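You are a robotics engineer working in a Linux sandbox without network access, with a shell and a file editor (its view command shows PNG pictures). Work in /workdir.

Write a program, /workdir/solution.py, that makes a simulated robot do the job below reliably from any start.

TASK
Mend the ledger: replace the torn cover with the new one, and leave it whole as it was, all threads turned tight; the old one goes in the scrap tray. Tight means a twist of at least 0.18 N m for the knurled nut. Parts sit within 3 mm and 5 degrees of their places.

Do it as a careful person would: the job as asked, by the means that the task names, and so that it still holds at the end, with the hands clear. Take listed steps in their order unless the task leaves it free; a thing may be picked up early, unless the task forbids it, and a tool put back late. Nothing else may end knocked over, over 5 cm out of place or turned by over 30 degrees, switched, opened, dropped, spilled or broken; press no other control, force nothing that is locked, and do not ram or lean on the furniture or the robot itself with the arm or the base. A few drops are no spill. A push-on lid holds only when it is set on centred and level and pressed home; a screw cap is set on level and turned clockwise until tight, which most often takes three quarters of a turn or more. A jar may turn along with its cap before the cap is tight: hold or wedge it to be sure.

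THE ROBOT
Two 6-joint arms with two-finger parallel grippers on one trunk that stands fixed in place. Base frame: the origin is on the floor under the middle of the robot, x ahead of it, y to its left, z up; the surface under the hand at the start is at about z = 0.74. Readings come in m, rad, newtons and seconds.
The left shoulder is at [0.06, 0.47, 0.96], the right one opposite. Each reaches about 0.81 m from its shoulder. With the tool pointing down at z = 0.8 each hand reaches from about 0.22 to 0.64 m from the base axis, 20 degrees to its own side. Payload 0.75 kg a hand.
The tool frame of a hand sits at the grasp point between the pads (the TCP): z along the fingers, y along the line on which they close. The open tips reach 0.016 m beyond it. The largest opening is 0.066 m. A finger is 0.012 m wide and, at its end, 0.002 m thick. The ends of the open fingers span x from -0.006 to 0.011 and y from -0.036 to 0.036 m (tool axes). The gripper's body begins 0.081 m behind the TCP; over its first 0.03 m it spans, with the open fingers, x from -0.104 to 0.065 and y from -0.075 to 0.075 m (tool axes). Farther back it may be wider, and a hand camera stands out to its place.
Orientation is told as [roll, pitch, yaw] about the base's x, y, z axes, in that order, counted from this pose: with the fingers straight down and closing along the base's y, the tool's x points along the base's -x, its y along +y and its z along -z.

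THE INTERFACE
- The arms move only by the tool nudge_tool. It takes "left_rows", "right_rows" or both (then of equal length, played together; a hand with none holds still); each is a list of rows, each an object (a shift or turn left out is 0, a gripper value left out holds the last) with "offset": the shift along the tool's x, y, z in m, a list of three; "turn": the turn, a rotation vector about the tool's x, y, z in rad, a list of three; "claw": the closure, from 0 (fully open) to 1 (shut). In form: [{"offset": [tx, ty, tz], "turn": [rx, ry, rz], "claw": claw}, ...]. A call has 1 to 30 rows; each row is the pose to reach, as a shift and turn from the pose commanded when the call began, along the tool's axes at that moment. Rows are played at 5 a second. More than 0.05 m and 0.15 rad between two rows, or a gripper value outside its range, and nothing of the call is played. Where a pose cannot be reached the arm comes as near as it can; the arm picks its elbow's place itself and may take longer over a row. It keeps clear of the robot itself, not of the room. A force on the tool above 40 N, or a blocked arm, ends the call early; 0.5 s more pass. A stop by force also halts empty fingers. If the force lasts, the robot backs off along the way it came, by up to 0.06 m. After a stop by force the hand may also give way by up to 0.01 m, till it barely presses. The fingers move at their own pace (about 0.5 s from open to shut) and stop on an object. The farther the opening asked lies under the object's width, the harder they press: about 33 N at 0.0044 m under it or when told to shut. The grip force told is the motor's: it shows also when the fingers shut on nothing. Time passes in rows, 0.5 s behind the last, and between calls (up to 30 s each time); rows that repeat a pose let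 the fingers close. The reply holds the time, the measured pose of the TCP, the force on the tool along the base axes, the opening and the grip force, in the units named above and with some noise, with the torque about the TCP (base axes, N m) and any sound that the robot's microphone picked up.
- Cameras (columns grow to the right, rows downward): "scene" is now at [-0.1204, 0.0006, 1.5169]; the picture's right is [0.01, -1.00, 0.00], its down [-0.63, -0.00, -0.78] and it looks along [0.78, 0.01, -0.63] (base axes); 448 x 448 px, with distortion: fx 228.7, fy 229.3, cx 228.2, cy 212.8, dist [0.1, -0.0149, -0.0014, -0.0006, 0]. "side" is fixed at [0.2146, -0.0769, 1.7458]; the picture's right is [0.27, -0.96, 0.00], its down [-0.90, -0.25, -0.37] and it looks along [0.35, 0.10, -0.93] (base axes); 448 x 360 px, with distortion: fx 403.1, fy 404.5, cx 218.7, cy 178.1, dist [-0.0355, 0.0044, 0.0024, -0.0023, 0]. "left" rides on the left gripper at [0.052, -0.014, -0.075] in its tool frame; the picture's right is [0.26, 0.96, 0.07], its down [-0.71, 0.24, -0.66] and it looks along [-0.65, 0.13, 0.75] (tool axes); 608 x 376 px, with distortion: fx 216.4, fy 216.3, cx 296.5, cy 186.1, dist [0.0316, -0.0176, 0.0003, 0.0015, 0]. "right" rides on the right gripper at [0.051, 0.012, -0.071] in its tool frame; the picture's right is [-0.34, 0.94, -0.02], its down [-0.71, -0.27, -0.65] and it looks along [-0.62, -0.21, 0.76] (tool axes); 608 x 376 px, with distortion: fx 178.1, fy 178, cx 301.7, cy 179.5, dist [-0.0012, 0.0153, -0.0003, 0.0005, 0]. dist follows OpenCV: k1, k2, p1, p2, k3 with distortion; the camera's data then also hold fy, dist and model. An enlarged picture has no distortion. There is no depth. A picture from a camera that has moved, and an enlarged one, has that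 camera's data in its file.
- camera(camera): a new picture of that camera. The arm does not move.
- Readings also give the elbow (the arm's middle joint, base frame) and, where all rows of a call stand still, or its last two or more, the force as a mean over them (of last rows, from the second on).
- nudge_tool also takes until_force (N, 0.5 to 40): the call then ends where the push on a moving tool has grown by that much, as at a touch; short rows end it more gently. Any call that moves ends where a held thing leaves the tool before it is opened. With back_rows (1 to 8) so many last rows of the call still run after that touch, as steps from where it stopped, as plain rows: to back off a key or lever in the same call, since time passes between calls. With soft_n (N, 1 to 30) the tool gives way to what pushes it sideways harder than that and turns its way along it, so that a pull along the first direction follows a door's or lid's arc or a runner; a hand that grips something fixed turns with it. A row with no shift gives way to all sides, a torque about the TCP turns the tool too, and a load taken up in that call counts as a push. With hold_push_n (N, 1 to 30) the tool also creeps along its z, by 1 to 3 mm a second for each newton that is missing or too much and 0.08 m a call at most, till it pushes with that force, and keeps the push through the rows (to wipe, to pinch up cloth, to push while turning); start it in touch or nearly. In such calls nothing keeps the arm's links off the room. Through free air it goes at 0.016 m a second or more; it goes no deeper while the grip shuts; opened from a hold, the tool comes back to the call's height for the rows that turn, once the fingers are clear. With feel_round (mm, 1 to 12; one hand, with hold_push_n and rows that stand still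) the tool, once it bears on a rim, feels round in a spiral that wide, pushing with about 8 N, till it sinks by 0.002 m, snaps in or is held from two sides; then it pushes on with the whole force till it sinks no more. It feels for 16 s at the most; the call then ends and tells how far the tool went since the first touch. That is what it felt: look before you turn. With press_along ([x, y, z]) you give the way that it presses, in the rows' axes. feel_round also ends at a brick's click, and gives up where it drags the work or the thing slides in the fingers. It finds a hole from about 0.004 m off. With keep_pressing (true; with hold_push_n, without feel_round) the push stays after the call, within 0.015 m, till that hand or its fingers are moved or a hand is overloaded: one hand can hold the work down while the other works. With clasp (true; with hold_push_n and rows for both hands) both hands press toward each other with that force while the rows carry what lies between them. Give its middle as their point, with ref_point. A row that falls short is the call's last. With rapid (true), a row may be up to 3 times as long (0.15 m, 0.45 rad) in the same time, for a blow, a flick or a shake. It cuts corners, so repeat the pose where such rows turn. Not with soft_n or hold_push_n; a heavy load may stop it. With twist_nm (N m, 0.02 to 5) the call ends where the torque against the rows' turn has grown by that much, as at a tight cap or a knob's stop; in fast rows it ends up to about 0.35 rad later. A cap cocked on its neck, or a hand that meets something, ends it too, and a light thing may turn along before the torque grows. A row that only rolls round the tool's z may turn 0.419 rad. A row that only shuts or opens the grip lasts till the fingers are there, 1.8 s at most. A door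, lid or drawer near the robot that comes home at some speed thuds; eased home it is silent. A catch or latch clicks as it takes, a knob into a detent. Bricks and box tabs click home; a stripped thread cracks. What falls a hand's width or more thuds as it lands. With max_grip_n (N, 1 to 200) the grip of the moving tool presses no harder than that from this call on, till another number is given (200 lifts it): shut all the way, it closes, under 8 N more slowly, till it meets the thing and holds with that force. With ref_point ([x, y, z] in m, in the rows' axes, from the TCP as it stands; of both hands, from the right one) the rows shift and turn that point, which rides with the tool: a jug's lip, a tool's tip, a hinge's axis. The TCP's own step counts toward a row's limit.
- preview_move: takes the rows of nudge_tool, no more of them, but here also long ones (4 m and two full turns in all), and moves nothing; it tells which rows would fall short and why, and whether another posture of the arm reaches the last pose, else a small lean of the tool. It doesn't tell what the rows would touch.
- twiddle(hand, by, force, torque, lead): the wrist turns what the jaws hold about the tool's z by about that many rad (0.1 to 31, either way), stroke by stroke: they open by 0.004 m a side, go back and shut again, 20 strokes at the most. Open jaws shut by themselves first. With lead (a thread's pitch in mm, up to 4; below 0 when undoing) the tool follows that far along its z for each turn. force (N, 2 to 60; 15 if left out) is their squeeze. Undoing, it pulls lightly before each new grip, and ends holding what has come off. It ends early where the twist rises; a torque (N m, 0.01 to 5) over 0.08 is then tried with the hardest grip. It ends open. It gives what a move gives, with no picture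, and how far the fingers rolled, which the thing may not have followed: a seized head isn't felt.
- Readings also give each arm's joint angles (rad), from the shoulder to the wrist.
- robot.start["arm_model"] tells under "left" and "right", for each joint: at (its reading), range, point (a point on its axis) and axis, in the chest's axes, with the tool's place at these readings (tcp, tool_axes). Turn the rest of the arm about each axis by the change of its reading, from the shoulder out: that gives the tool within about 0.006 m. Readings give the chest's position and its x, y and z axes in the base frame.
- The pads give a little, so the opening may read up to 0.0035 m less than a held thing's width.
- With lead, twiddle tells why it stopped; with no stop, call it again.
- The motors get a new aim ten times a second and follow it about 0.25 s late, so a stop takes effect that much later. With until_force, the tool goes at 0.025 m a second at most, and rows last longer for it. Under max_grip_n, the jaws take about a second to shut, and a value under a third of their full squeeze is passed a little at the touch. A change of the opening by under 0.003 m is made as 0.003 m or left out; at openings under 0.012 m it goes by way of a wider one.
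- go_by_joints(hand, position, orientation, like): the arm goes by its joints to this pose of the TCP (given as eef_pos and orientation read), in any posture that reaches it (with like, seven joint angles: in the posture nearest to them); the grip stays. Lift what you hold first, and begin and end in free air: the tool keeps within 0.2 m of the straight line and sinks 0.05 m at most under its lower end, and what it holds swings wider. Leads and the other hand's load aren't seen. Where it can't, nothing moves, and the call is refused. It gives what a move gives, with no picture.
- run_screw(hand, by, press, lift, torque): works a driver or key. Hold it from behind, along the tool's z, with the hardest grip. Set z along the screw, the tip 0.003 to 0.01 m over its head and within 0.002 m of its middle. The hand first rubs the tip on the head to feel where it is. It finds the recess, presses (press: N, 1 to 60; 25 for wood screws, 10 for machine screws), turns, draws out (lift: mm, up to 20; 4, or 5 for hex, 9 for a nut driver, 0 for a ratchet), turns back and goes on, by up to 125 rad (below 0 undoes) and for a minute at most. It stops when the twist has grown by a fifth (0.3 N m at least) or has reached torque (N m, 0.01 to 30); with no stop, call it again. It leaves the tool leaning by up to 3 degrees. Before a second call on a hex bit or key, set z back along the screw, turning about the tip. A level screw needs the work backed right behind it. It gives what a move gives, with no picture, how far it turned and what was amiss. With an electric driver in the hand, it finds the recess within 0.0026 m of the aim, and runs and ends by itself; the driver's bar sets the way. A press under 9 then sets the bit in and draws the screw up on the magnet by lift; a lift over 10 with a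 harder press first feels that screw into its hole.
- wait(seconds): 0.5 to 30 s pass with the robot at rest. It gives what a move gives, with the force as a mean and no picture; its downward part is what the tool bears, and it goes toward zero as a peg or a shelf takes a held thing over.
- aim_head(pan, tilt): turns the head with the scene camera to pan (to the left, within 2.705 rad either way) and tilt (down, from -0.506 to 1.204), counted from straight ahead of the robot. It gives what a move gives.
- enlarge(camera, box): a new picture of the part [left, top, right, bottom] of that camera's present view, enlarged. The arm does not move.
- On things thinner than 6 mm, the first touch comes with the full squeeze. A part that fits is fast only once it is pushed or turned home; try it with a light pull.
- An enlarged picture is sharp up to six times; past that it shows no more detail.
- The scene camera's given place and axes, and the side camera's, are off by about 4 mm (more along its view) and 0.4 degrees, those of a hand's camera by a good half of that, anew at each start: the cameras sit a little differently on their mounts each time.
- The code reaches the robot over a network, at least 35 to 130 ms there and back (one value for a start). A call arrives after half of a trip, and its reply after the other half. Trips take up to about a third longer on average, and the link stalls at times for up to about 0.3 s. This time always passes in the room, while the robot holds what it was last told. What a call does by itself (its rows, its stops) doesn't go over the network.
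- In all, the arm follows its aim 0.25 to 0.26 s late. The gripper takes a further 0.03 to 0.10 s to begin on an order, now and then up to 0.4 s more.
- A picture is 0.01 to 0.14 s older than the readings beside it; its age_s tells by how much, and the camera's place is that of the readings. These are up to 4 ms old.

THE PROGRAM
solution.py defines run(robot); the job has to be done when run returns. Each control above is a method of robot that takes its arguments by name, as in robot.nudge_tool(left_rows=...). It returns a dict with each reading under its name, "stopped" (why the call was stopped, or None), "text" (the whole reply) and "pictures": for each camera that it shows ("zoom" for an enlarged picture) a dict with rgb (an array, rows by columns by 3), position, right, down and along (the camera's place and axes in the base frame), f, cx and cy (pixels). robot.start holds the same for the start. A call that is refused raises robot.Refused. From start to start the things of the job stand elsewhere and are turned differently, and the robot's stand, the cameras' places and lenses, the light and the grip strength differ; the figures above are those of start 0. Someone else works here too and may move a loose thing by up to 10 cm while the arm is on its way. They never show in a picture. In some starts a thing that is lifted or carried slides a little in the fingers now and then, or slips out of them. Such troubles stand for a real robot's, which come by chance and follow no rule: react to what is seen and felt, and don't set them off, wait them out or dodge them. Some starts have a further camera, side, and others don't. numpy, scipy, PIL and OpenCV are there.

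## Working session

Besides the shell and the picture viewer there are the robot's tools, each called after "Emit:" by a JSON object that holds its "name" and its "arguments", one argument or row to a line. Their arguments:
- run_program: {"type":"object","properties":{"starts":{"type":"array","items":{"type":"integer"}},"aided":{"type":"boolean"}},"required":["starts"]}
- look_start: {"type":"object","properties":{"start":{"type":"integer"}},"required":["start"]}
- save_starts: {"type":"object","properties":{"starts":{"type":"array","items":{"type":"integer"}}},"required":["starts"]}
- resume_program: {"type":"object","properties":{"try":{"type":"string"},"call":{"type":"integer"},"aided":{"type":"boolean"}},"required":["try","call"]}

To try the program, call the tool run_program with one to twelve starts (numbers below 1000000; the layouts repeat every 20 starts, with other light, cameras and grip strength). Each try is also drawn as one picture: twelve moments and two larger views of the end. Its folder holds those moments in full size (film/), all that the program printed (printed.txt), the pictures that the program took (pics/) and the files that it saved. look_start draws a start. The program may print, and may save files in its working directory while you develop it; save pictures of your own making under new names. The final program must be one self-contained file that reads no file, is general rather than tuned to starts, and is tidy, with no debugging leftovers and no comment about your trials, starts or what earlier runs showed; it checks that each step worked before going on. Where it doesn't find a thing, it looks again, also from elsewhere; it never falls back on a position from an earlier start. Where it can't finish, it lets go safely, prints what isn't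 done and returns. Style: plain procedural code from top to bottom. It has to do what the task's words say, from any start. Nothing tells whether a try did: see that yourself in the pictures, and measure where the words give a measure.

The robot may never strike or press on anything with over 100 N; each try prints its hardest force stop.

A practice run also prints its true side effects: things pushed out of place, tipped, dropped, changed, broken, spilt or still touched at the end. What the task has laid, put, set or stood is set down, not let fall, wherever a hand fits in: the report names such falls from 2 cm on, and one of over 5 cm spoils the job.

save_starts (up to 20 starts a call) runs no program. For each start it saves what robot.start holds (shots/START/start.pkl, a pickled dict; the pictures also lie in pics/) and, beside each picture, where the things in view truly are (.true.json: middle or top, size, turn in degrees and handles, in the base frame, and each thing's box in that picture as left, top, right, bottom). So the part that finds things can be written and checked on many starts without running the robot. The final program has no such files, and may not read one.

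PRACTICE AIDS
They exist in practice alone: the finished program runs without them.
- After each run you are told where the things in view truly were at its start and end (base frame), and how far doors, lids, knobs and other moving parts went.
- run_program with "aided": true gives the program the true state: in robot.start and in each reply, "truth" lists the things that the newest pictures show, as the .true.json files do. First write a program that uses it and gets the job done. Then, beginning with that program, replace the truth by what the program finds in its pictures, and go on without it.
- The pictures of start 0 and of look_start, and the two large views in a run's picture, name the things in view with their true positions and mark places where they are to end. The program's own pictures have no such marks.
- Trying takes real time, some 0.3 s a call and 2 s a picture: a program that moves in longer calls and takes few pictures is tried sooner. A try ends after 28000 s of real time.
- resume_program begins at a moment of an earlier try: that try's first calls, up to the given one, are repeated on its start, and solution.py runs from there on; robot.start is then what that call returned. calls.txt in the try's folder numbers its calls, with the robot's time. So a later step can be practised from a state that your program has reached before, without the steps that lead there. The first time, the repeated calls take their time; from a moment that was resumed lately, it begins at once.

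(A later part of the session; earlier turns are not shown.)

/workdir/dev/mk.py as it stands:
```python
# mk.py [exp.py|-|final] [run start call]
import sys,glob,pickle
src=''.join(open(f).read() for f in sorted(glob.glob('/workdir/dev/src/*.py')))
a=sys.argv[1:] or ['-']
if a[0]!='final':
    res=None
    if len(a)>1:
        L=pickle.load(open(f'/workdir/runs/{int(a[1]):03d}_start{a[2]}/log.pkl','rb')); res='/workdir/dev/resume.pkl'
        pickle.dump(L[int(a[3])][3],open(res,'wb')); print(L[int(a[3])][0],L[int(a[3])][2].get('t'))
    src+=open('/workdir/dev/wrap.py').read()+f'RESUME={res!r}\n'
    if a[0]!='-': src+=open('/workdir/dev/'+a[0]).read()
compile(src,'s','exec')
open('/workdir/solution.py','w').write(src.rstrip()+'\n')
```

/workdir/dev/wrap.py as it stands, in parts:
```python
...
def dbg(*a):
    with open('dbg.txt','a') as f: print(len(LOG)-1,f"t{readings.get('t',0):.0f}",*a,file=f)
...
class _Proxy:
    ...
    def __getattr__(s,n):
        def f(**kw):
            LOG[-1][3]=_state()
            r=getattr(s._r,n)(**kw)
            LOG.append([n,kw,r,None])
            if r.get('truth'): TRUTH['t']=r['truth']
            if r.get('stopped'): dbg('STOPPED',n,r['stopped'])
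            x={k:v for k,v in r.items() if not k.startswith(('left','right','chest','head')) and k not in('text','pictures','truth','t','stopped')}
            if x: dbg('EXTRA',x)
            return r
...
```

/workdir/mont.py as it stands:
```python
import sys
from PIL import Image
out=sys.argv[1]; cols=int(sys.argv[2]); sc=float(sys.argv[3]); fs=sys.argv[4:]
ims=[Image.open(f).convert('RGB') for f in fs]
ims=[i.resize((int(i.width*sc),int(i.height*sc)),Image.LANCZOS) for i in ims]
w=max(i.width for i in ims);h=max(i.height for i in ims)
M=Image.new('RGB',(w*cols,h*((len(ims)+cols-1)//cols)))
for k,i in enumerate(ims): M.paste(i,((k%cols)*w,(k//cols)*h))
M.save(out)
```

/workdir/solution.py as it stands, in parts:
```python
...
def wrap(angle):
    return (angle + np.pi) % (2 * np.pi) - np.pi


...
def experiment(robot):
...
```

```bash
cd /workdir
for s in 7 25; do sed -e 's/ q6.*//' -e 's/ ->.*//' -e "s/\['ledger.*'\]/book/" -e 's/ t[0-9]* / /' -e 's/\(glide\|again\|creep\|wait \) \[[^]]*\]/\1/' runs/011_start$s/dbg.txt | tr -s ' ' | if [ $s = 7 ]; then cat; else grep -v 'again\|creep'; fi; done
```

```text
4 EXTRA {'taken': ''}
5 EXTRA {'3.19 times; it has an f, cx and cy of its own': ''}
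6 EXTRA {'3.19 times; it has an f, cx and cy of its own': ''}
7 EXTRA {'6.03 times; it has an f, cx and cy of its own': ''}
7 fit book 0.74 342 d [-0.3 0. 0. ] [-0. 0.1 -0.1]
8 EXTRA {'5.99 times; it has an f, cx and cy of its own': ''}
8 fit ['new'] 0.83 211 d [ 1.8 -1.9 -3.1] [0. 0. 0.]
11 EXTRA {'taken': ''}
14 EXTRA {'taken': ''}
17 EXTRA {'taken': ''}
20 EXTRA {'taken': ''}
23 EXTRA {'taken': ''}
26 EXTRA {'taken': ''}
29 EXTRA {'taken': ''}
32 EXTRA {'taken': ''}
35 EXTRA {'taken': ''}
38 EXTRA {'taken': ''}
41 EXTRA {'taken': ''}
41 cal right [0.63 0.45 0.57 0.53 0.67 0.57 0.5 0.7 0.51] [0.21 0.14 0.12 0.17 0.12 0.12 0.13 0.14 0.15] 
 [-0.1 0.3 0.9 -0.6 -0.6 0.5 1. 0.3 0.4 -0.8 0.6 -1.2 0.1 0.1 0.4 0.1 0.5 0.6 0.2 -0.1] 1.0253
41 cal right [0.55 0.63 0.69 0.66 0.73 0.81 0.78 0.6 0.72 0.82 0.72] [0.19 0.19 0.13 0.11 0.17 0.15 0.13 0.19 0.15 0.16 0.15] 
 [ 0.1 0.1 0.4 -0.8 -1.1 0.5 1. 0. 0.4 -0.8 0.8 -1.2 0.3 0.1 0.5 0.3 0.1 0.1 0. -0.2] 1.0262
41 fit book 0.77 338 d [ 7.6 -3.4 -9.4] [-0. 0. -0.]
41 READY
43 glide miss [-1.1 1.1 0.9 5.4 1.3 5.2]
44 again miss [ 1.6 0.1 2.9 2.2 -1.5 -0.1]
45 again miss [ 2.2 0.5 2.1 5.8 -7.7 -3.9]
46 again miss [ 0.1 -0.9 -1.1 -1. 0.9 -3. ]
47 again miss [-1.6 -1.2 -1.8 -7.7 5.9 -0.3]
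49 EXTRA {'taken': ''}
49 wait miss [-2. -0.8 -1.7 -6.1 7.3 1.8]
49 fit book 0.60 126 d [-0.2 0.1 0.2] [0.1 0.1 0.1]
50 EXTRA {'4.82 times; it has an f, cx and cy of its own': ''}
50 fit ['nut0'] 0.52 140 d [-0.1 -0.1 -0.7] [-0. 0. -0.]
51 glide miss [ 0.2 0.5 1.5 2.9 -4.3 -0.7]
52 creep miss [ 0.9 0.1 0.6 -1.5 -5. 3.2]
53 creep miss [-0.3 0.7 0.3 2.4 1.5 -1.7]
54 creep miss [-1.2 0. -0.8 -0.6 5.5 -1.8]
55 creep miss [ 1.4 0.1 -0.6 -2.5 -7.2 -1.8]
57 EXTRA {'taken': ''}
57 wait miss [ 1.6 0.2 -0.6 -1.9 -8. -1.7]
57 fit book 0.46 187 d [-0.6 0.2 0.3] [0.1 0.1 0. ]
58 EXTRA {'4.95 times; it has an f, cx and cy of its own': ''}
58 fit ['nut0'] 0.46 143 d [-1.8 -0.4 2.6] [-0. 0. -0.]
59 glide miss [-0.6 0.6 1.7 -1.2 1.2 -0.1]
60 again miss [ 1.3 0.5 1. 3.3 -2.9 -1.9]
61 again miss [-0.8 -1.2 -0.6 -0.8 2.9 1. ]
62 again miss [-1. -1.3 -1.4 -4.3 4. 0.9]
63 again miss [ 0.1 0.5 -0.9 1.3 3.1 -3.9]
65 EXTRA {'taken': ''}
65 wait miss [-0. 0.8 -0.7 -0.8 -1.1 -4. ]
65 fit book 0.41 187 d [-0.4 0.1 0.3] [ 0.1 0.1 -0. ]
66 EXTRA {'5.01 times; it has an f, cx and cy of its own': ''}
66 fit ['nut0'] 0.45 137 d [ 0. 1.5 -1.6] [-0. 0. -0.]
67 glide miss [-1. -0.1 0.5 3.8 -0.1 1.3]
68 creep miss [ 0.6 1. 0.8 6.3 -3.2 1.4]
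69 creep miss [ 0.6 0.8 -0. 4.4 -0.9 1.3]
70 creep miss [ 0.3 -0.5 -0.1 -0.3 1.7 1.1]
71 creep miss [-0.3 -0.7 0. -2.3 3.8 -2. ]
73 EXTRA {'taken': ''}
73 wait miss [-0.5 -0.6 0. -0.7 5.2 -1.9]
73 fit book 0.66 161 d [-0. 0.3 0.2] [0.2 0. 0.1]
74 EXTRA {'5.37 times; it has an f, cx and cy of its own': ''}
74 fit ['nut0'] 0.52 153 d [-0.3 0.6 0.4] [-0. 0. -0.]
75 glide miss [ 1.2 -0. 1.8 -1.9 -5. -3.3]
76 again miss [ 0.3 -0.1 1.7 1.3 -2.3 -2.1]
77 again miss [-0.7 -0. 0.6 5. -1.7 0.1]
78 again miss [-0.7 -0.3 0.7 -1.7 3.2 0.8]
79 again miss [ 0.8 0.9 -1. 2.2 -1.4 2. ]
81 EXTRA {'taken': ''}
81 wait miss [ 0.9 1. -1. 3.5 -2.9 2.1]
81 fit book 0.52 155 d [-1.1 -0.1 1.1] [0.1 0.2 0. ]
82 EXTRA {'5.15 times; it has an f, cx and cy of its own': ''}
82 fit ['nut0'] 0.53 144 d [-0.5 0.4 0.5] [-0. 0. -0.]
83 glide miss [ 0.2 -0.8 1. -3.2 -0.1 1.9]
84 creep miss [ 0.5 0.3 0.4 -3.2 -0.1 1.9]
85 creep miss [-0.5 0.7 0.6 -0.2 5.7 -4. ]
86 creep miss [-0.3 0.2 0.2 -1.8 4.5 -3.1]
87 creep miss [ 0. -0.4 -0.8 -7.4 5.4 0.7]
89 EXTRA {'taken': ''}
89 wait miss [ 0. -0.4 -0.8 -7.4 5.4 0.7]
89 fit book 0.59 208 d [-0.9 -0.2 1.2] [0.1 0.2 0.3]
90 EXTRA {'5.30 times; it has an f, cx and cy of its own': ''}
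90 fit ['nut0'] 0.53 153 d [-0.2 0.4 0. ] [-0. 0. -0.]
90 END real 50 cpu 8
4 EXTRA {'taken': ''}
5 EXTRA {'2.71 times; it has an f, cx and cy of its own': ''}
6 EXTRA {'2.71 times; it has an f, cx and cy of its own': ''}
7 EXTRA {'6.07 times; it has an f, cx and cy of its own': ''}
7 fit book 0.87 385 d [ 0.1 0.3 -0.1] [ 0.1 -0.6 -0.1]
8 EXTRA {'6.00 times; it has an f, cx and cy of its own': ''}
8 fit ['new'] 0.97 69 d [-2.2 0.3 2. ] [0. 0. 0.]
11 EXTRA {'taken': ''}
14 EXTRA {'taken': ''}
17 EXTRA {'taken': ''}
20 EXTRA {'taken': ''}
23 EXTRA {'taken': ''}
26 EXTRA {'taken': ''}
29 EXTRA {'taken': ''}
32 EXTRA {'taken': ''}
35 EXTRA {'taken': ''}
38 EXTRA {'taken': ''}
41 EXTRA {'taken': ''}
41 cal right [0.69 0.61 0.52 0.67 0.76 0.77 0.68 0.8 0.75 0.84 0.52] [0.23 0.24 0.28 0.23 0.12 0.16 0.15 0.18 0.17 0.17 0.19] 
 [-0.3 0.3 0.5 -0.6 -0.5 -0.5 -0.9 -0.2 0. 1.5 -1.9 0.8 0.1 0.2 0.5 1. -1.3 -0.2 0.1 0.1] 1.0311
41 cal right [0.71 0.78 0.75 0.8 0.83 0.85 0.8 0.82 0.83 0.91 0.77] [0.22 0.21 0.17 0.19 0.12 0.19 0.14 0.17 0.17 0.19 0.15] 
 [-0.3 0.3 0.6 -0.4 -0.4 -0.5 -0.8 0. -0.1 1.5 -1.8 0.8 0. 0.2 0.5 1.1 -1.5 -0.1 0.2 0.2] 1.0321
41 fit book 0.90 384 d [ 2.4 -1.6 -4.2] [0. 0. 0.]
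41 READY
43 glide miss [ 0.5 2.5 2.6 6. -5.6 1.8]
49 EXTRA {'taken': ''}
49 wait miss [-0.3 -0.1 0. -0.8 4.4 -1.1]
49 fit book 0.76 135 d [-0.3 0.2 0.5] [0. 0.2 0.1]
50 EXTRA {'4.80 times; it has an f, cx and cy of its own': ''}
50 fit ['nut0'] 0.69 143 d [-0.5 1. 1.7] [0. 0. 0.]
51 glide miss [ 0.3 1.1 0.6 4.3 -1.8 1.7]
57 EXTRA {'taken': ''}
57 wait miss [-0.1 0.2 0.3 -1.8 0.9 1.1]
57 fit book 0.70 155 d [-0.2 -0.2 0.8] [-0.2 0.3 0. ]
58 EXTRA {'4.84 times; it has an f, cx and cy of its own': ''}
58 fit ['nut0'] 0.60 144 d [-1.2 0.5 3.5] [0. 0. 0.]
59 glide miss [ 0.4 1.4 2.1 3.6 -3.6 -0.3]
65 EXTRA {'taken': ''}
65 wait miss [ 0.4 -1.4 0.4 -4.7 0.9 2. ]
65 fit book 0.76 154 d [-0.5 -0.2 0.5] [0. 0.3 0.1]
66 EXTRA {'4.92 times; it has an f, cx and cy of its own': ''}
66 fit ['nut0'] 0.65 142 d [-1.3 0.6 2.8] [0. 0. 0.]
67 glide miss [ 0.3 0.9 1.2 2.8 -1.8 0.4]
73 EXTRA {'taken': ''}
73 wait miss [-0.5 0.7 -0.5 -0.7 7. 4.5]
73 fit book 0.85 158 d [ 0. 0. -0.1] [0.1 0.1 0.1]
74 EXTRA {'5.40 times; it has an f, cx and cy of its own': ''}
74 fit ['nut0'] 0.68 146 d [-0.2 1.1 0.9] [0. 0. 0.]
75 glide miss [ 2.5 -0.6 0.7 -0.1 -2.1 0.4]
81 EXTRA {'taken': ''}
81 wait miss [-0.6 0.3 1.4 -0.7 4.3 4.3]
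81 fit book 0.72 160 d [-0.6 -0.1 0.7] [-0. 0.3 0.2]
82 EXTRA {'4.99 times; it has an f, cx and cy of its own': ''}
82 fit ['nut0'] 0.67 144 d [-0.4 1. 1.1] [0. 0. 0.]
83 glide miss [ 0.4 0.2 -0.4 -3.5 -1.8 0.7]
89 EXTRA {'taken': ''}
89 wait miss [ 1.4 1.6 0.3 3.2 -4.3 7.3]
89 fit book 0.70 205 d [-0.4 -0.1 0.6] [0. 0.2 0.1]
90 EXTRA {'5.30 times; it has an f, cx and cy of its own': ''}
90 fit ['nut0'] 0.66 146 d [0.5 0.7 0.2] [0. 0. 0.]
90 END real 52 cpu 8
```

```bash
cd /workdir && python - <<'E'
s=open('dev/wrap.py').read()
s=s.replace("if x: dbg('EXTRA',x)","if x and n not in('camera','enlarge'): dbg('EXTRA',x)")
open('dev/wrap.py','w').write(s)
E
python mont.py pics/a.png 2 1.25 runs/011_start7/fits/0065* runs/011_start7/fits/0066* runs/011_start25/fits/0057* runs/011_start25/fits/0058*
```

```text
(no output)
```

View /workdir/pics/a.png

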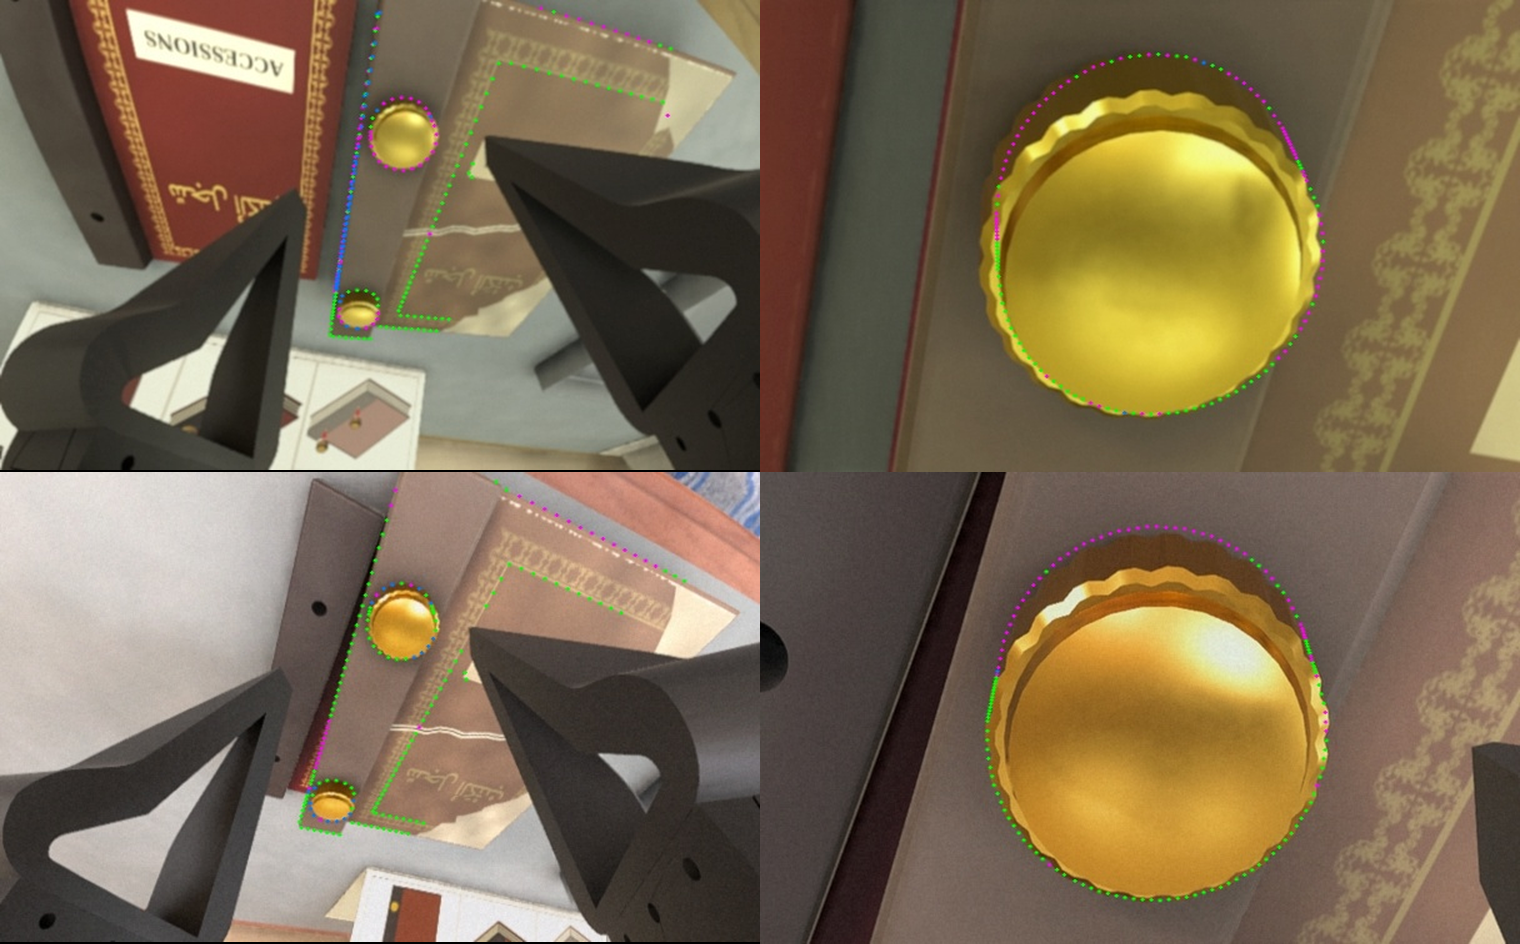

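```bash
cd /workdir/dev; ls -la . src; cat src/a_geometry.py src/b_shapes.py src/c_vision.py
```

```text
.:
total 1060
drwxr-xr-x 3 agent agent   4096 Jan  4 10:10 .
drwxr-xr-x 7 agent agent   4096 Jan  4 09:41 ..
-rw-r--r-- 1 agent agent 501286 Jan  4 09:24 Tnew.pkl
-rw-r--r-- 1 agent agent   4865 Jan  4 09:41 base.py
-rw-r--r-- 1 agent agent  38198 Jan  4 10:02 cal9.pkl
-rw-r--r-- 1 agent agent    556 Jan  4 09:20 e1.py
-rw-r--r-- 1 agent agent   1101 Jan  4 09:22 e2.py
-rw-r--r-- 1 agent agent    707 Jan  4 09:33 e3.py
-rw-r--r-- 1 agent agent   1287 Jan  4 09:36 e4.py
-rw-r--r-- 1 agent agent   1093 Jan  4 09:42 e5.py
-rw-r--r-- 1 agent agent   1752 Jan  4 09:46 e6.py
-rw-r--r-- 1 agent agent   2062 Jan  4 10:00 lib.py
-rw-r--r-- 1 agent agent    640 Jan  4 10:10 mk.py
-rw-r--r-- 1 agent agent   3112 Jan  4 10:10 off.py
-rw-r--r-- 1 agent agent  32561 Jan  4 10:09 sol.py
drwxr-xr-x 2 agent agent   4096 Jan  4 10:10 src
-rw-r--r-- 1 agent agent    325 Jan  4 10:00 t.py
-rw-r--r-- 1 agent agent    677 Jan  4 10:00 t1.py
-rw-r--r-- 1 agent agent   1514 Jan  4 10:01 t2.py
-rw-r--r-- 1 agent agent   1701 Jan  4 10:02 t3.py
-rw-r--r-- 1 agent agent    573 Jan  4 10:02 t4.py
-rw-r--r-- 1 agent agent   1319 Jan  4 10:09 t5.py
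-rw-r--r-- 1 agent agent 414670 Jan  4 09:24 true5.pkl
-rw-r--r-- 1 agent agent   3575 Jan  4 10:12 wrap.py
-rw-r--r-- 1 agent agent    706 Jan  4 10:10 x1.py

src:
total 52
drwxr-xr-x 2 agent agent  4096 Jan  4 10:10 .
drwxr-xr-x 3 agent agent  4096 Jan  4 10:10 ..
-rw-r--r-- 1 agent agent  1620 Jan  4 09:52 a_geometry.py
-rw-r--r-- 1 agent agent  2779 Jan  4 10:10 b_shapes.py
-rw-r--r-- 1 agent agent 11183 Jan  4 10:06 c_vision.py
-rw-r--r-- 1 agent agent  5656 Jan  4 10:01 d_arm.py
-rw-r--r-- 1 agent agent  3904 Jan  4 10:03 e_motion.py
-rw-r--r-- 1 agent agent  7614 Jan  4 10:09 f_find.py
-rw-r--r-- 1 agent agent  3709 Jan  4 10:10 g_calibrate.py
"""Mend the ledger: swap its torn cover for the new one and screw it shut again.

Poses are 4 x 4 matrices in the base frame. The frame of a cover and of the
ledger lies under the middle of the spine, with x along the spine, y toward the
free edge of the board and z up.
"""
import cv2
import numpy as np
from scipy.linalg import expm
from scipy.optimize import least_squares
from scipy.spatial.transform import Rotation

UP = np.array([0.0, 0.0, 1.0])


# ---------------------------------------------------------------- geometry

def pose_of(shift=(0, 0, 0), turn=(0, 0, 0)):
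    pose = np.eye(4)
    pose[:3, :3] = cv2.Rodrigues(np.array(turn, float))[0]
    pose[:3, 3] = shift
    return pose


def at(x=0.0, y=0.0, z=0.0):
    return pose_of((x, y, z))


def about(x=0.0, y=0.0, z=0.0):
    return pose_of(turn=(x, y, z))


def inv(pose):
    return np.linalg.inv(pose)


def norm(vectors):
    return np.linalg.norm(vectors, axis=-1)


def unit(vectors):
    return vectors / (norm(vectors)[..., None] + 1e-12)


def carry(pose, points):
    return np.asarray(points) @ pose[:3, :3].T + pose[:3, 3]


def turn_of(pose):
    return Rotation.from_matrix(pose[:3, :3]).as_rotvec()


def yaw_of(pose):
    return np.arctan2(pose[1, 0], pose[0, 0])


def tilt_of(pose):
    return np.arccos(np.clip(pose[2, 2], -1, 1))


def wrap(angle):
    return (angle + np.pi) % (2 * np.pi) - np.pi


def level(pose):
    return at(*pose[:3, 3]) @ about(z=yaw_of(pose))


def between(first, last, share):
    step = inv(first) @ last
    return first @ pose_of(share * step[:3, 3], share * turn_of(step))


DOWN = about(y=np.pi)


# ---------------------------------------------------------------- the things

POST_X = (-0.062, 0.062)
BLOCK_TOP = 0.031
SPINE_TOP = 0.016
NUT_TOP = 0.0145
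POST_SHOULDER = 0.0055
POST_TIP = 0.0105
TRAY_RIM = 0.0375
COVER_MIDDLE = (0.0, 0.064, 0.0)

GREY = (140, 140, 140)
BRASS = (205, 160, 45)
RED = (125, 35, 42)
BROWN = (138, 102, 76)
CREAM = (190, 172, 135)


def block(x0, x1, y0, y1, z0, z1):
    return np.array([(x, y, z) for x in (x0, x1) for y in (y0, y1) for z in (z0, z1)])


def drum(radius, z0, z1):
    angles = np.arange(32) * np.pi / 16
    return np.array([(radius * np.cos(a), radius * np.sin(a), z) for a in angles for z in (z0, z1)])


def cover_shape(board, border, label, spine, patches):
    top = 0.004
    parts = [(block(-0.1125, 0.1125, 0.0, 0.144, 0, top), board, 1),
             (block(-0.102, 0.102, 0.026, 0.134, top, top), border, 0),
             (block(-0.0931, 0.0932, 0.0351, 0.125, top, top), board, 0.5),
             (block(-0.0598, -0.0392, 0.0426, 0.1175, top, top), label, 1)]
    parts += [(np.array([(x, y, top) for x, y in patch]), label, 0) for patch in patches]
    parts += [(block(-0.1121, 0.1121, -0.016, 0.016, 0, SPINE_TOP), spine, 1),
              (block(-0.1121, 0.1121, 0.016, 0.0165, top, SPINE_TOP), spine, 0)]
    parts += [(drum(0.0036, SPINE_TOP, SPINE_TOP) + (x, 0, 0), (22, 18, 18), 1) for x in POST_X]
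    return parts


# A shape is a list of convex parts from the bottom up: corners, colour, weight of its outline.
SHAPES = {
    "tray": [(block(-0.14, 0.14, -0.112, 0.112, 0, TRAY_RIM), (108, 108, 109), 0.1),
             (block(-0.14, 0.14, -0.112, 0.112, TRAY_RIM, TRAY_RIM), GREY, 0.5),
             (block(-0.137, 0.137, -0.109, 0.109, TRAY_RIM, TRAY_RIM), (108, 108, 109), 1)],
    "new": cover_shape(RED, (175, 100, 62), (228, 222, 210), (62, 54, 54), []),
    "torn": cover_shape(BROWN, (148, 120, 80), CREAM, (114, 95, 82),
                        [[(0.1125, 0.144), (0.1125, 0.075), (0.01, 0.144)],
                         [(-0.1125, 0.144), (-0.1125, 0.108), (-0.07, 0.144)]]),
    "ledger": [(block(-0.1125, 0.1125, -0.016, 0.144, 0, 0.004), (95, 35, 45), 0.5),
               (block(-0.109, 0.109, -0.0157, 0.139, 0.004, BLOCK_TOP), (185, 175, 158), 0.5)],
}
for index in (0, 1):
    SHAPES[f"post{index}"] = [(drum(0.003, 0, POST_SHOULDER), BRASS, 1),
                              (drum(0.002, POST_SHOULDER, POST_TIP), BRASS, 1)]
    SHAPES[f"nut{index}"] = [(np.vstack([drum(0.013, 0.0005, 0.012), drum(0.0113, 0, NUT_TOP)]), BRASS, 1)]

place = {}
size = {name: np.ones(3) for name in SHAPES}

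LABELS = {"tray": "scrap tray", "new": "new cover", "torn": "torn cover", "ledger": "ledger",
          "post0": "first post", "post1": "second post", "nut0": "first nut", "nut1": "second nut"}


# ---------------------------------------------------------------- seeing

def tone(colour):
    return np.log(np.asarray(colour, np.float32) + 15)


def view_of(picture):
    """A picture with its lens and the camera's pose as they are told."""
    pose = np.eye(4)
    pose[:3] = np.transpose([picture[key] for key in ("right", "down", "along", "position")])
    return {"tone": tone(picture["rgb"]), "pose": pose, "dist": picture.get("dist", [0] * 5),
            "focal": np.array([picture["f"], picture.get("fy", picture["f"])]),
            "middle": np.array([picture["cx"], picture["cy"]]),
            "clear": np.pad(np.ones(np.subtract(picture["rgb"].shape[:2], 6), np.float32), 3)}


def pixels(view, points, pose=None):
    local = carry(inv(view["pose"] if pose is None else pose), points)
    depth = np.maximum(local[..., 2], 0.35 * np.hypot(local[..., 0], local[..., 1]))
    x, y = local[..., 0] / depth, local[..., 1] / depth
    k1, k2, p1, p2, k3 = view["dist"]
    r = np.minimum(x * x + y * y, 3.0)
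    swell = 1 + r * (k1 + r * (k2 + r * k3))
    bent = np.stack([x * swell + 2 * p1 * x * y + p2 * (r + 2 * x * x),
                     y * swell + 2 * p2 * x * y + p1 * (r + 2 * y * y)], -1)
    return bent * view["focal"] + view["middle"]


def sample(image, spots):
    spots = spots.astype(np.float32)
    return cv2.remap(image, spots[..., 0], spots[..., 1], cv2.INTER_LINEAR)


def shadow(points, eye, height):
    """Where the sight lines through the points meet a level plane."""
    drop = np.maximum(eye[2] - points[..., 2:], 0.002)
    return eye[:2] + (points[..., :2] - eye[:2]) * (eye[2] - height) / drop


def outlines(places, eye):
    """The outline of each part as the eye sees it, in the order in which they cover each other."""
    found = []
    for name in sorted(places, key=lambda n: places[n][2, 3] + 0.003 * n.startswith("nut")):
        for corners, colour, weight in SHAPES[name]:
            corners = carry(places[name], corners * size[name])
            hull = cv2.convexHull(shadow(corners, eye, eye[2] - 1).astype(np.float32), returnPoints=False)
            found.append((name, corners[hull[:, 0]], tone(colour), weight))
    return found


def expected_edges(view, names, places):
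    """Points on the visible outlines of the named things, with the change of colour across each."""
    eye = view["pose"][:3, 3]
    parts = outlines(places, eye)
    rows = []
    for number, (name, ring, _, weight) in enumerate(parts):
        if name in names and weight:
            steps = np.roll(ring, -1, 0) - ring
            run = np.r_[0, np.cumsum(norm(steps))]
            gap = max(7 * norm(ring.mean(0) - eye) / view["focal"][0], run[-1] / 160)
            marks = np.arange(gap / 2, run[-1], gap)
            side = np.searchsorted(run, marks) - 1
            along = unit(steps)[side]
            rows.append(np.c_[ring[side] + along * (marks - run[side])[:, None], along,
                              np.tile([number, weight], (len(marks), 1))])
    rows = np.vstack(rows)
    points, along, owner = rows[:, :3], rows[:, 3:6], rows[:, 6].astype(int)
    outward = unit(np.cross(points - eye, along))
    pixel = norm(points - eye)[:, None] / view["focal"][0]
    rays = np.array([points - 0.3 * pixel * outward, points + 2 * pixel * outward]) - eye
    seen = np.full(rays.shape[:2], -1)
    for number, (_, ring, _, _) in enumerate(parts):
        walls = np.cross(ring - eye, np.roll(ring, -1, 0) - ring)
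        seen[(rays @ walls.T <= 0).all(-1)] = number
    colours = np.array([part[2] for part in parts] + [tone(GREY)])
    change = colours[seen[1]] - colours[owner]
    shiny = (colours[owner] == tone(BRASS)).all(1)
    change[shiny] -= change[shiny].mean(1, keepdims=True)
    spots = pixels(view, points)
    ahead = unit(pixels(view, points + 1e-4 * along) - spots)
    keep = ((seen[0] == owner) & (seen[1] < owner) & (norm(change) > 0.12)
            & (unit(points - eye) @ view["pose"][:3, 2] > 0.55) & (sample(view["clear"], spots[None])[0] > 0.99))
    edges = {"point": points, "outward": outward, "change": change, "weight": rows[:, 7],
             "normal": np.c_[-ahead[:, 1], ahead[:, 0]], "pixel": pixel[:, 0],
             "name": np.array([part[0] for part in parts])[owner]}
    return {key: value[keep] for key, value in edges.items()}


def freedom(pose, shifts=(0, 0, 0), turns=(0, 0, 0), stretches=()):
    """The ways in which a thing may be off, along the axes of the pose, each at its likely extent."""
    ways = [np.diag([*stretch, 0.0]) for stretch in stretches]
    for axis, shift, turn in zip(np.eye(3), shifts, turns):
        sliding, turning = np.zeros((2, 4, 4))
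        sliding[:3, 3] = shift * axis
        turning[:3, :3] = turn * np.cross(np.eye(3), axis)
        ways += [way for way in (sliding, turning) if way.any()]
    return [pose @ way @ inv(pose) for way in ways]


def moved(places, names, ways, amounts):
    motion = expm(np.tensordot(amounts, ways, 1))
    return {name: motion @ pose if name in names else pose for name, pose in places.items()}


def narrow_down(score, sway, spread):
    """Search by ever tighter random trials; score is told how many pixels the trials still scatter."""
    chance = np.random.default_rng(0)
    best = np.zeros(len(spread))
    for count in (1500, 800, 600, 400, 400, 300, 300, 300, 300, 300):
        scatter = np.sqrt((sway @ spread * sway).sum(1).mean())
        if scatter < 0.8:
            break
        trials = chance.multivariate_normal(best, spread, count)
        elite = trials[np.argsort(-score(trials, scatter))[:25]]
        best, spread = elite[:6].mean(0), np.cov(elite.T) + 0.12 * spread
    return best


def sway_of(view, edges, ways):
    """How many pixels each way moves each edge point across its edge."""
    points = edges["point"]
    return np.transpose([((pixels(view, points + 0.01 * carry(way, points)) - pixels(view, points))
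                          * edges["normal"]).sum(1) / 0.01 for way in ways])


def likeness(change, wanted):
    return 2 * (change * wanted).sum(-1) / (norm(change) ** 2 + norm(wanted) ** 2 + 0.02)


def fit_colours(view, edges, ways):
    """The coarse stage: bring the right colours to the two sides of each edge."""
    edges = {key: value[::1 + len(value) // 130] for key, value in edges.items()}
    pixel = np.median(edges["pixel"])

    def score(trials, scatter):
        reach = max(min(0.7 * scatter, 0.008 / pixel), 2)
        motions = np.tensordot(trials, ways, 1)
        motions = np.eye(4) + motions + motions @ motions / 2
        spots = pixels(view, edges["point"] @ motions[:, :3, :3].transpose(0, 2, 1) + motions[:, None, :3, 3])
        outside, inside = spots + reach * edges["normal"], spots - reach * edges["normal"]
        image = cv2.GaussianBlur(view["tone"], (0, 0), 0.4 * reach)
        alike = likeness(sample(image, outside) - sample(image, inside), edges["change"])
        clear = sample(view["clear"], outside) * sample(view["clear"], inside)
        return (alike * clear + 0.2 * (1 - clear)).mean(1) - 0.003 * norm(trials) ** 2

    return narrow_down(score, sway_of(view, edges, ways), np.eye(len(ways)))


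def edge_strength(view, edges, span):
    """How sharply the colour changes the expected way, by half pixels across each edge."""
    offsets = np.arange(-span - 0.75, span + 0.8, 0.5)
    normal = edges["normal"][:, None]
    lines = pixels(view, edges["point"])[:, None] + normal * offsets[:, None]
    profile = np.exp([sample(view["tone"], lines + k * normal[..., ::-1] * (1, -1)) for k in range(-2, 3)]).mean(0)
    profile /= cv2.blur(profile, (17, 1))
    slope = ((profile[:, 3:] - profile[:, :-3]) * unit(edges["change"])[:, None]).sum(-1)
    return slope / (0.02 + 0.1 * norm(edges["change"])[:, None])


def fit_lines(view, edges, ways):
    """The middle stage: lay as many edge points as possible on sharp edges nearby."""
    span = 20
    strength = np.maximum(edge_strength(view, edges, span), 0).astype(np.float32)
    strength = strength ** 2 / (strength ** 2 + 4)
    sway = sway_of(view, edges, ways)
    weights = np.sqrt(edges["weight"])

    def score(trials, scatter):
        width = 1 + 2 * int(0.7 * scatter)
        wide = cv2.blur(cv2.dilate(strength, np.ones((1, width))), (width, 1))
        columns = np.clip(np.rint(2 * (trials @ sway.T + span)), 0, 4 * span).astype(int)
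        return wide[np.arange(len(sway)), columns] @ weights / weights.sum() - 0.002 * norm(trials) ** 2

    return narrow_down(score, sway, inv(np.eye(len(ways)) + sway.T @ sway / len(sway) / 3 ** 2))


def match_edges(view, edges, span):
    """For each edge point, how many pixels off the picture's edge lies, and whether there is one."""
    strength = edge_strength(view, edges, span + 0.5)
    offsets = np.arange(-span, span + 0.1, 0.5)
    before, peak, after = strength[:, :-2], strength[:, 1:-1], strength[:, 2:]
    merit = peak * (peak > 1) * (peak >= before) * (peak > after) * np.exp(-(offsets / span) ** 2)
    pick = np.arange(len(peak)), merit.argmax(1)
    bend = np.minimum(before[pick] + after[pick] - 2 * peak[pick], -1e-6)
    found = merit[pick] > 0
    return np.where(found, offsets[pick[1]] + 0.25 * (before[pick] - after[pick]) / bend, span), found


def edge_noise(edges):
    return np.hypot(0.45, 0.00015 / edges["pixel"])


def fit(views, names, ways, places):
    """Move the named things together till their outlines lie on those in the pictures.

    Returns the new places, the share of the expected edge points that were found, and their number.
    """
    amounts = np.zeros(len(ways))
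    for stage in (fit_colours, fit_lines):
        edges = expected_edges(views[0], names, moved(places, names, ways, amounts))
        if len(edges["point"]) < 6:
            return places, 0.0, 0
        amounts += stage(views[0], edges, ways)
    for span in (4, 3, 3):
        rows = []
        for view in views:
            edges = expected_edges(view, names, moved(places, names, ways, amounts))
            if len(edges["point"]):
                gaps, found = match_edges(view, edges, span)
                rows.append(np.c_[np.c_[sway_of(view, edges, ways), gaps] / edge_noise(edges)[:, None],
                                  found, edges["weight"]])
        if not rows:
            return places, 0.0, 0
        rows = np.vstack(rows)
        sway, gaps, found, weights = rows[:, :-3], rows[:, -3], rows[:, -2], rows[:, -1]
        step = np.zeros(len(ways))
        for width in (span, 0.7 * span, 2, 2):
            trust = sway.T * 0.3 * found * weights / (1 + ((gaps - sway @ step) / width) ** 2) ** 2
            step = np.linalg.solve(trust @ sway + np.eye(len(ways)), trust @ gaps - amounts)
        amounts += step
    share = np.average(found * (abs(gaps - sway @ step) < 2.2), weights=weights)
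    return moved(places, names, ways, amounts), share, weights.sum()


def accept(places):
    """Take over fitted places; a stretch in them goes into the thing's size."""
    for name, pose in places.items():
        stretch = norm(pose[:3, :3].T)
        size[name] = size[name] * stretch
        place[name] = pose_of(pose[:3, 3], turn_of(pose[:3, :3] / stretch))
```

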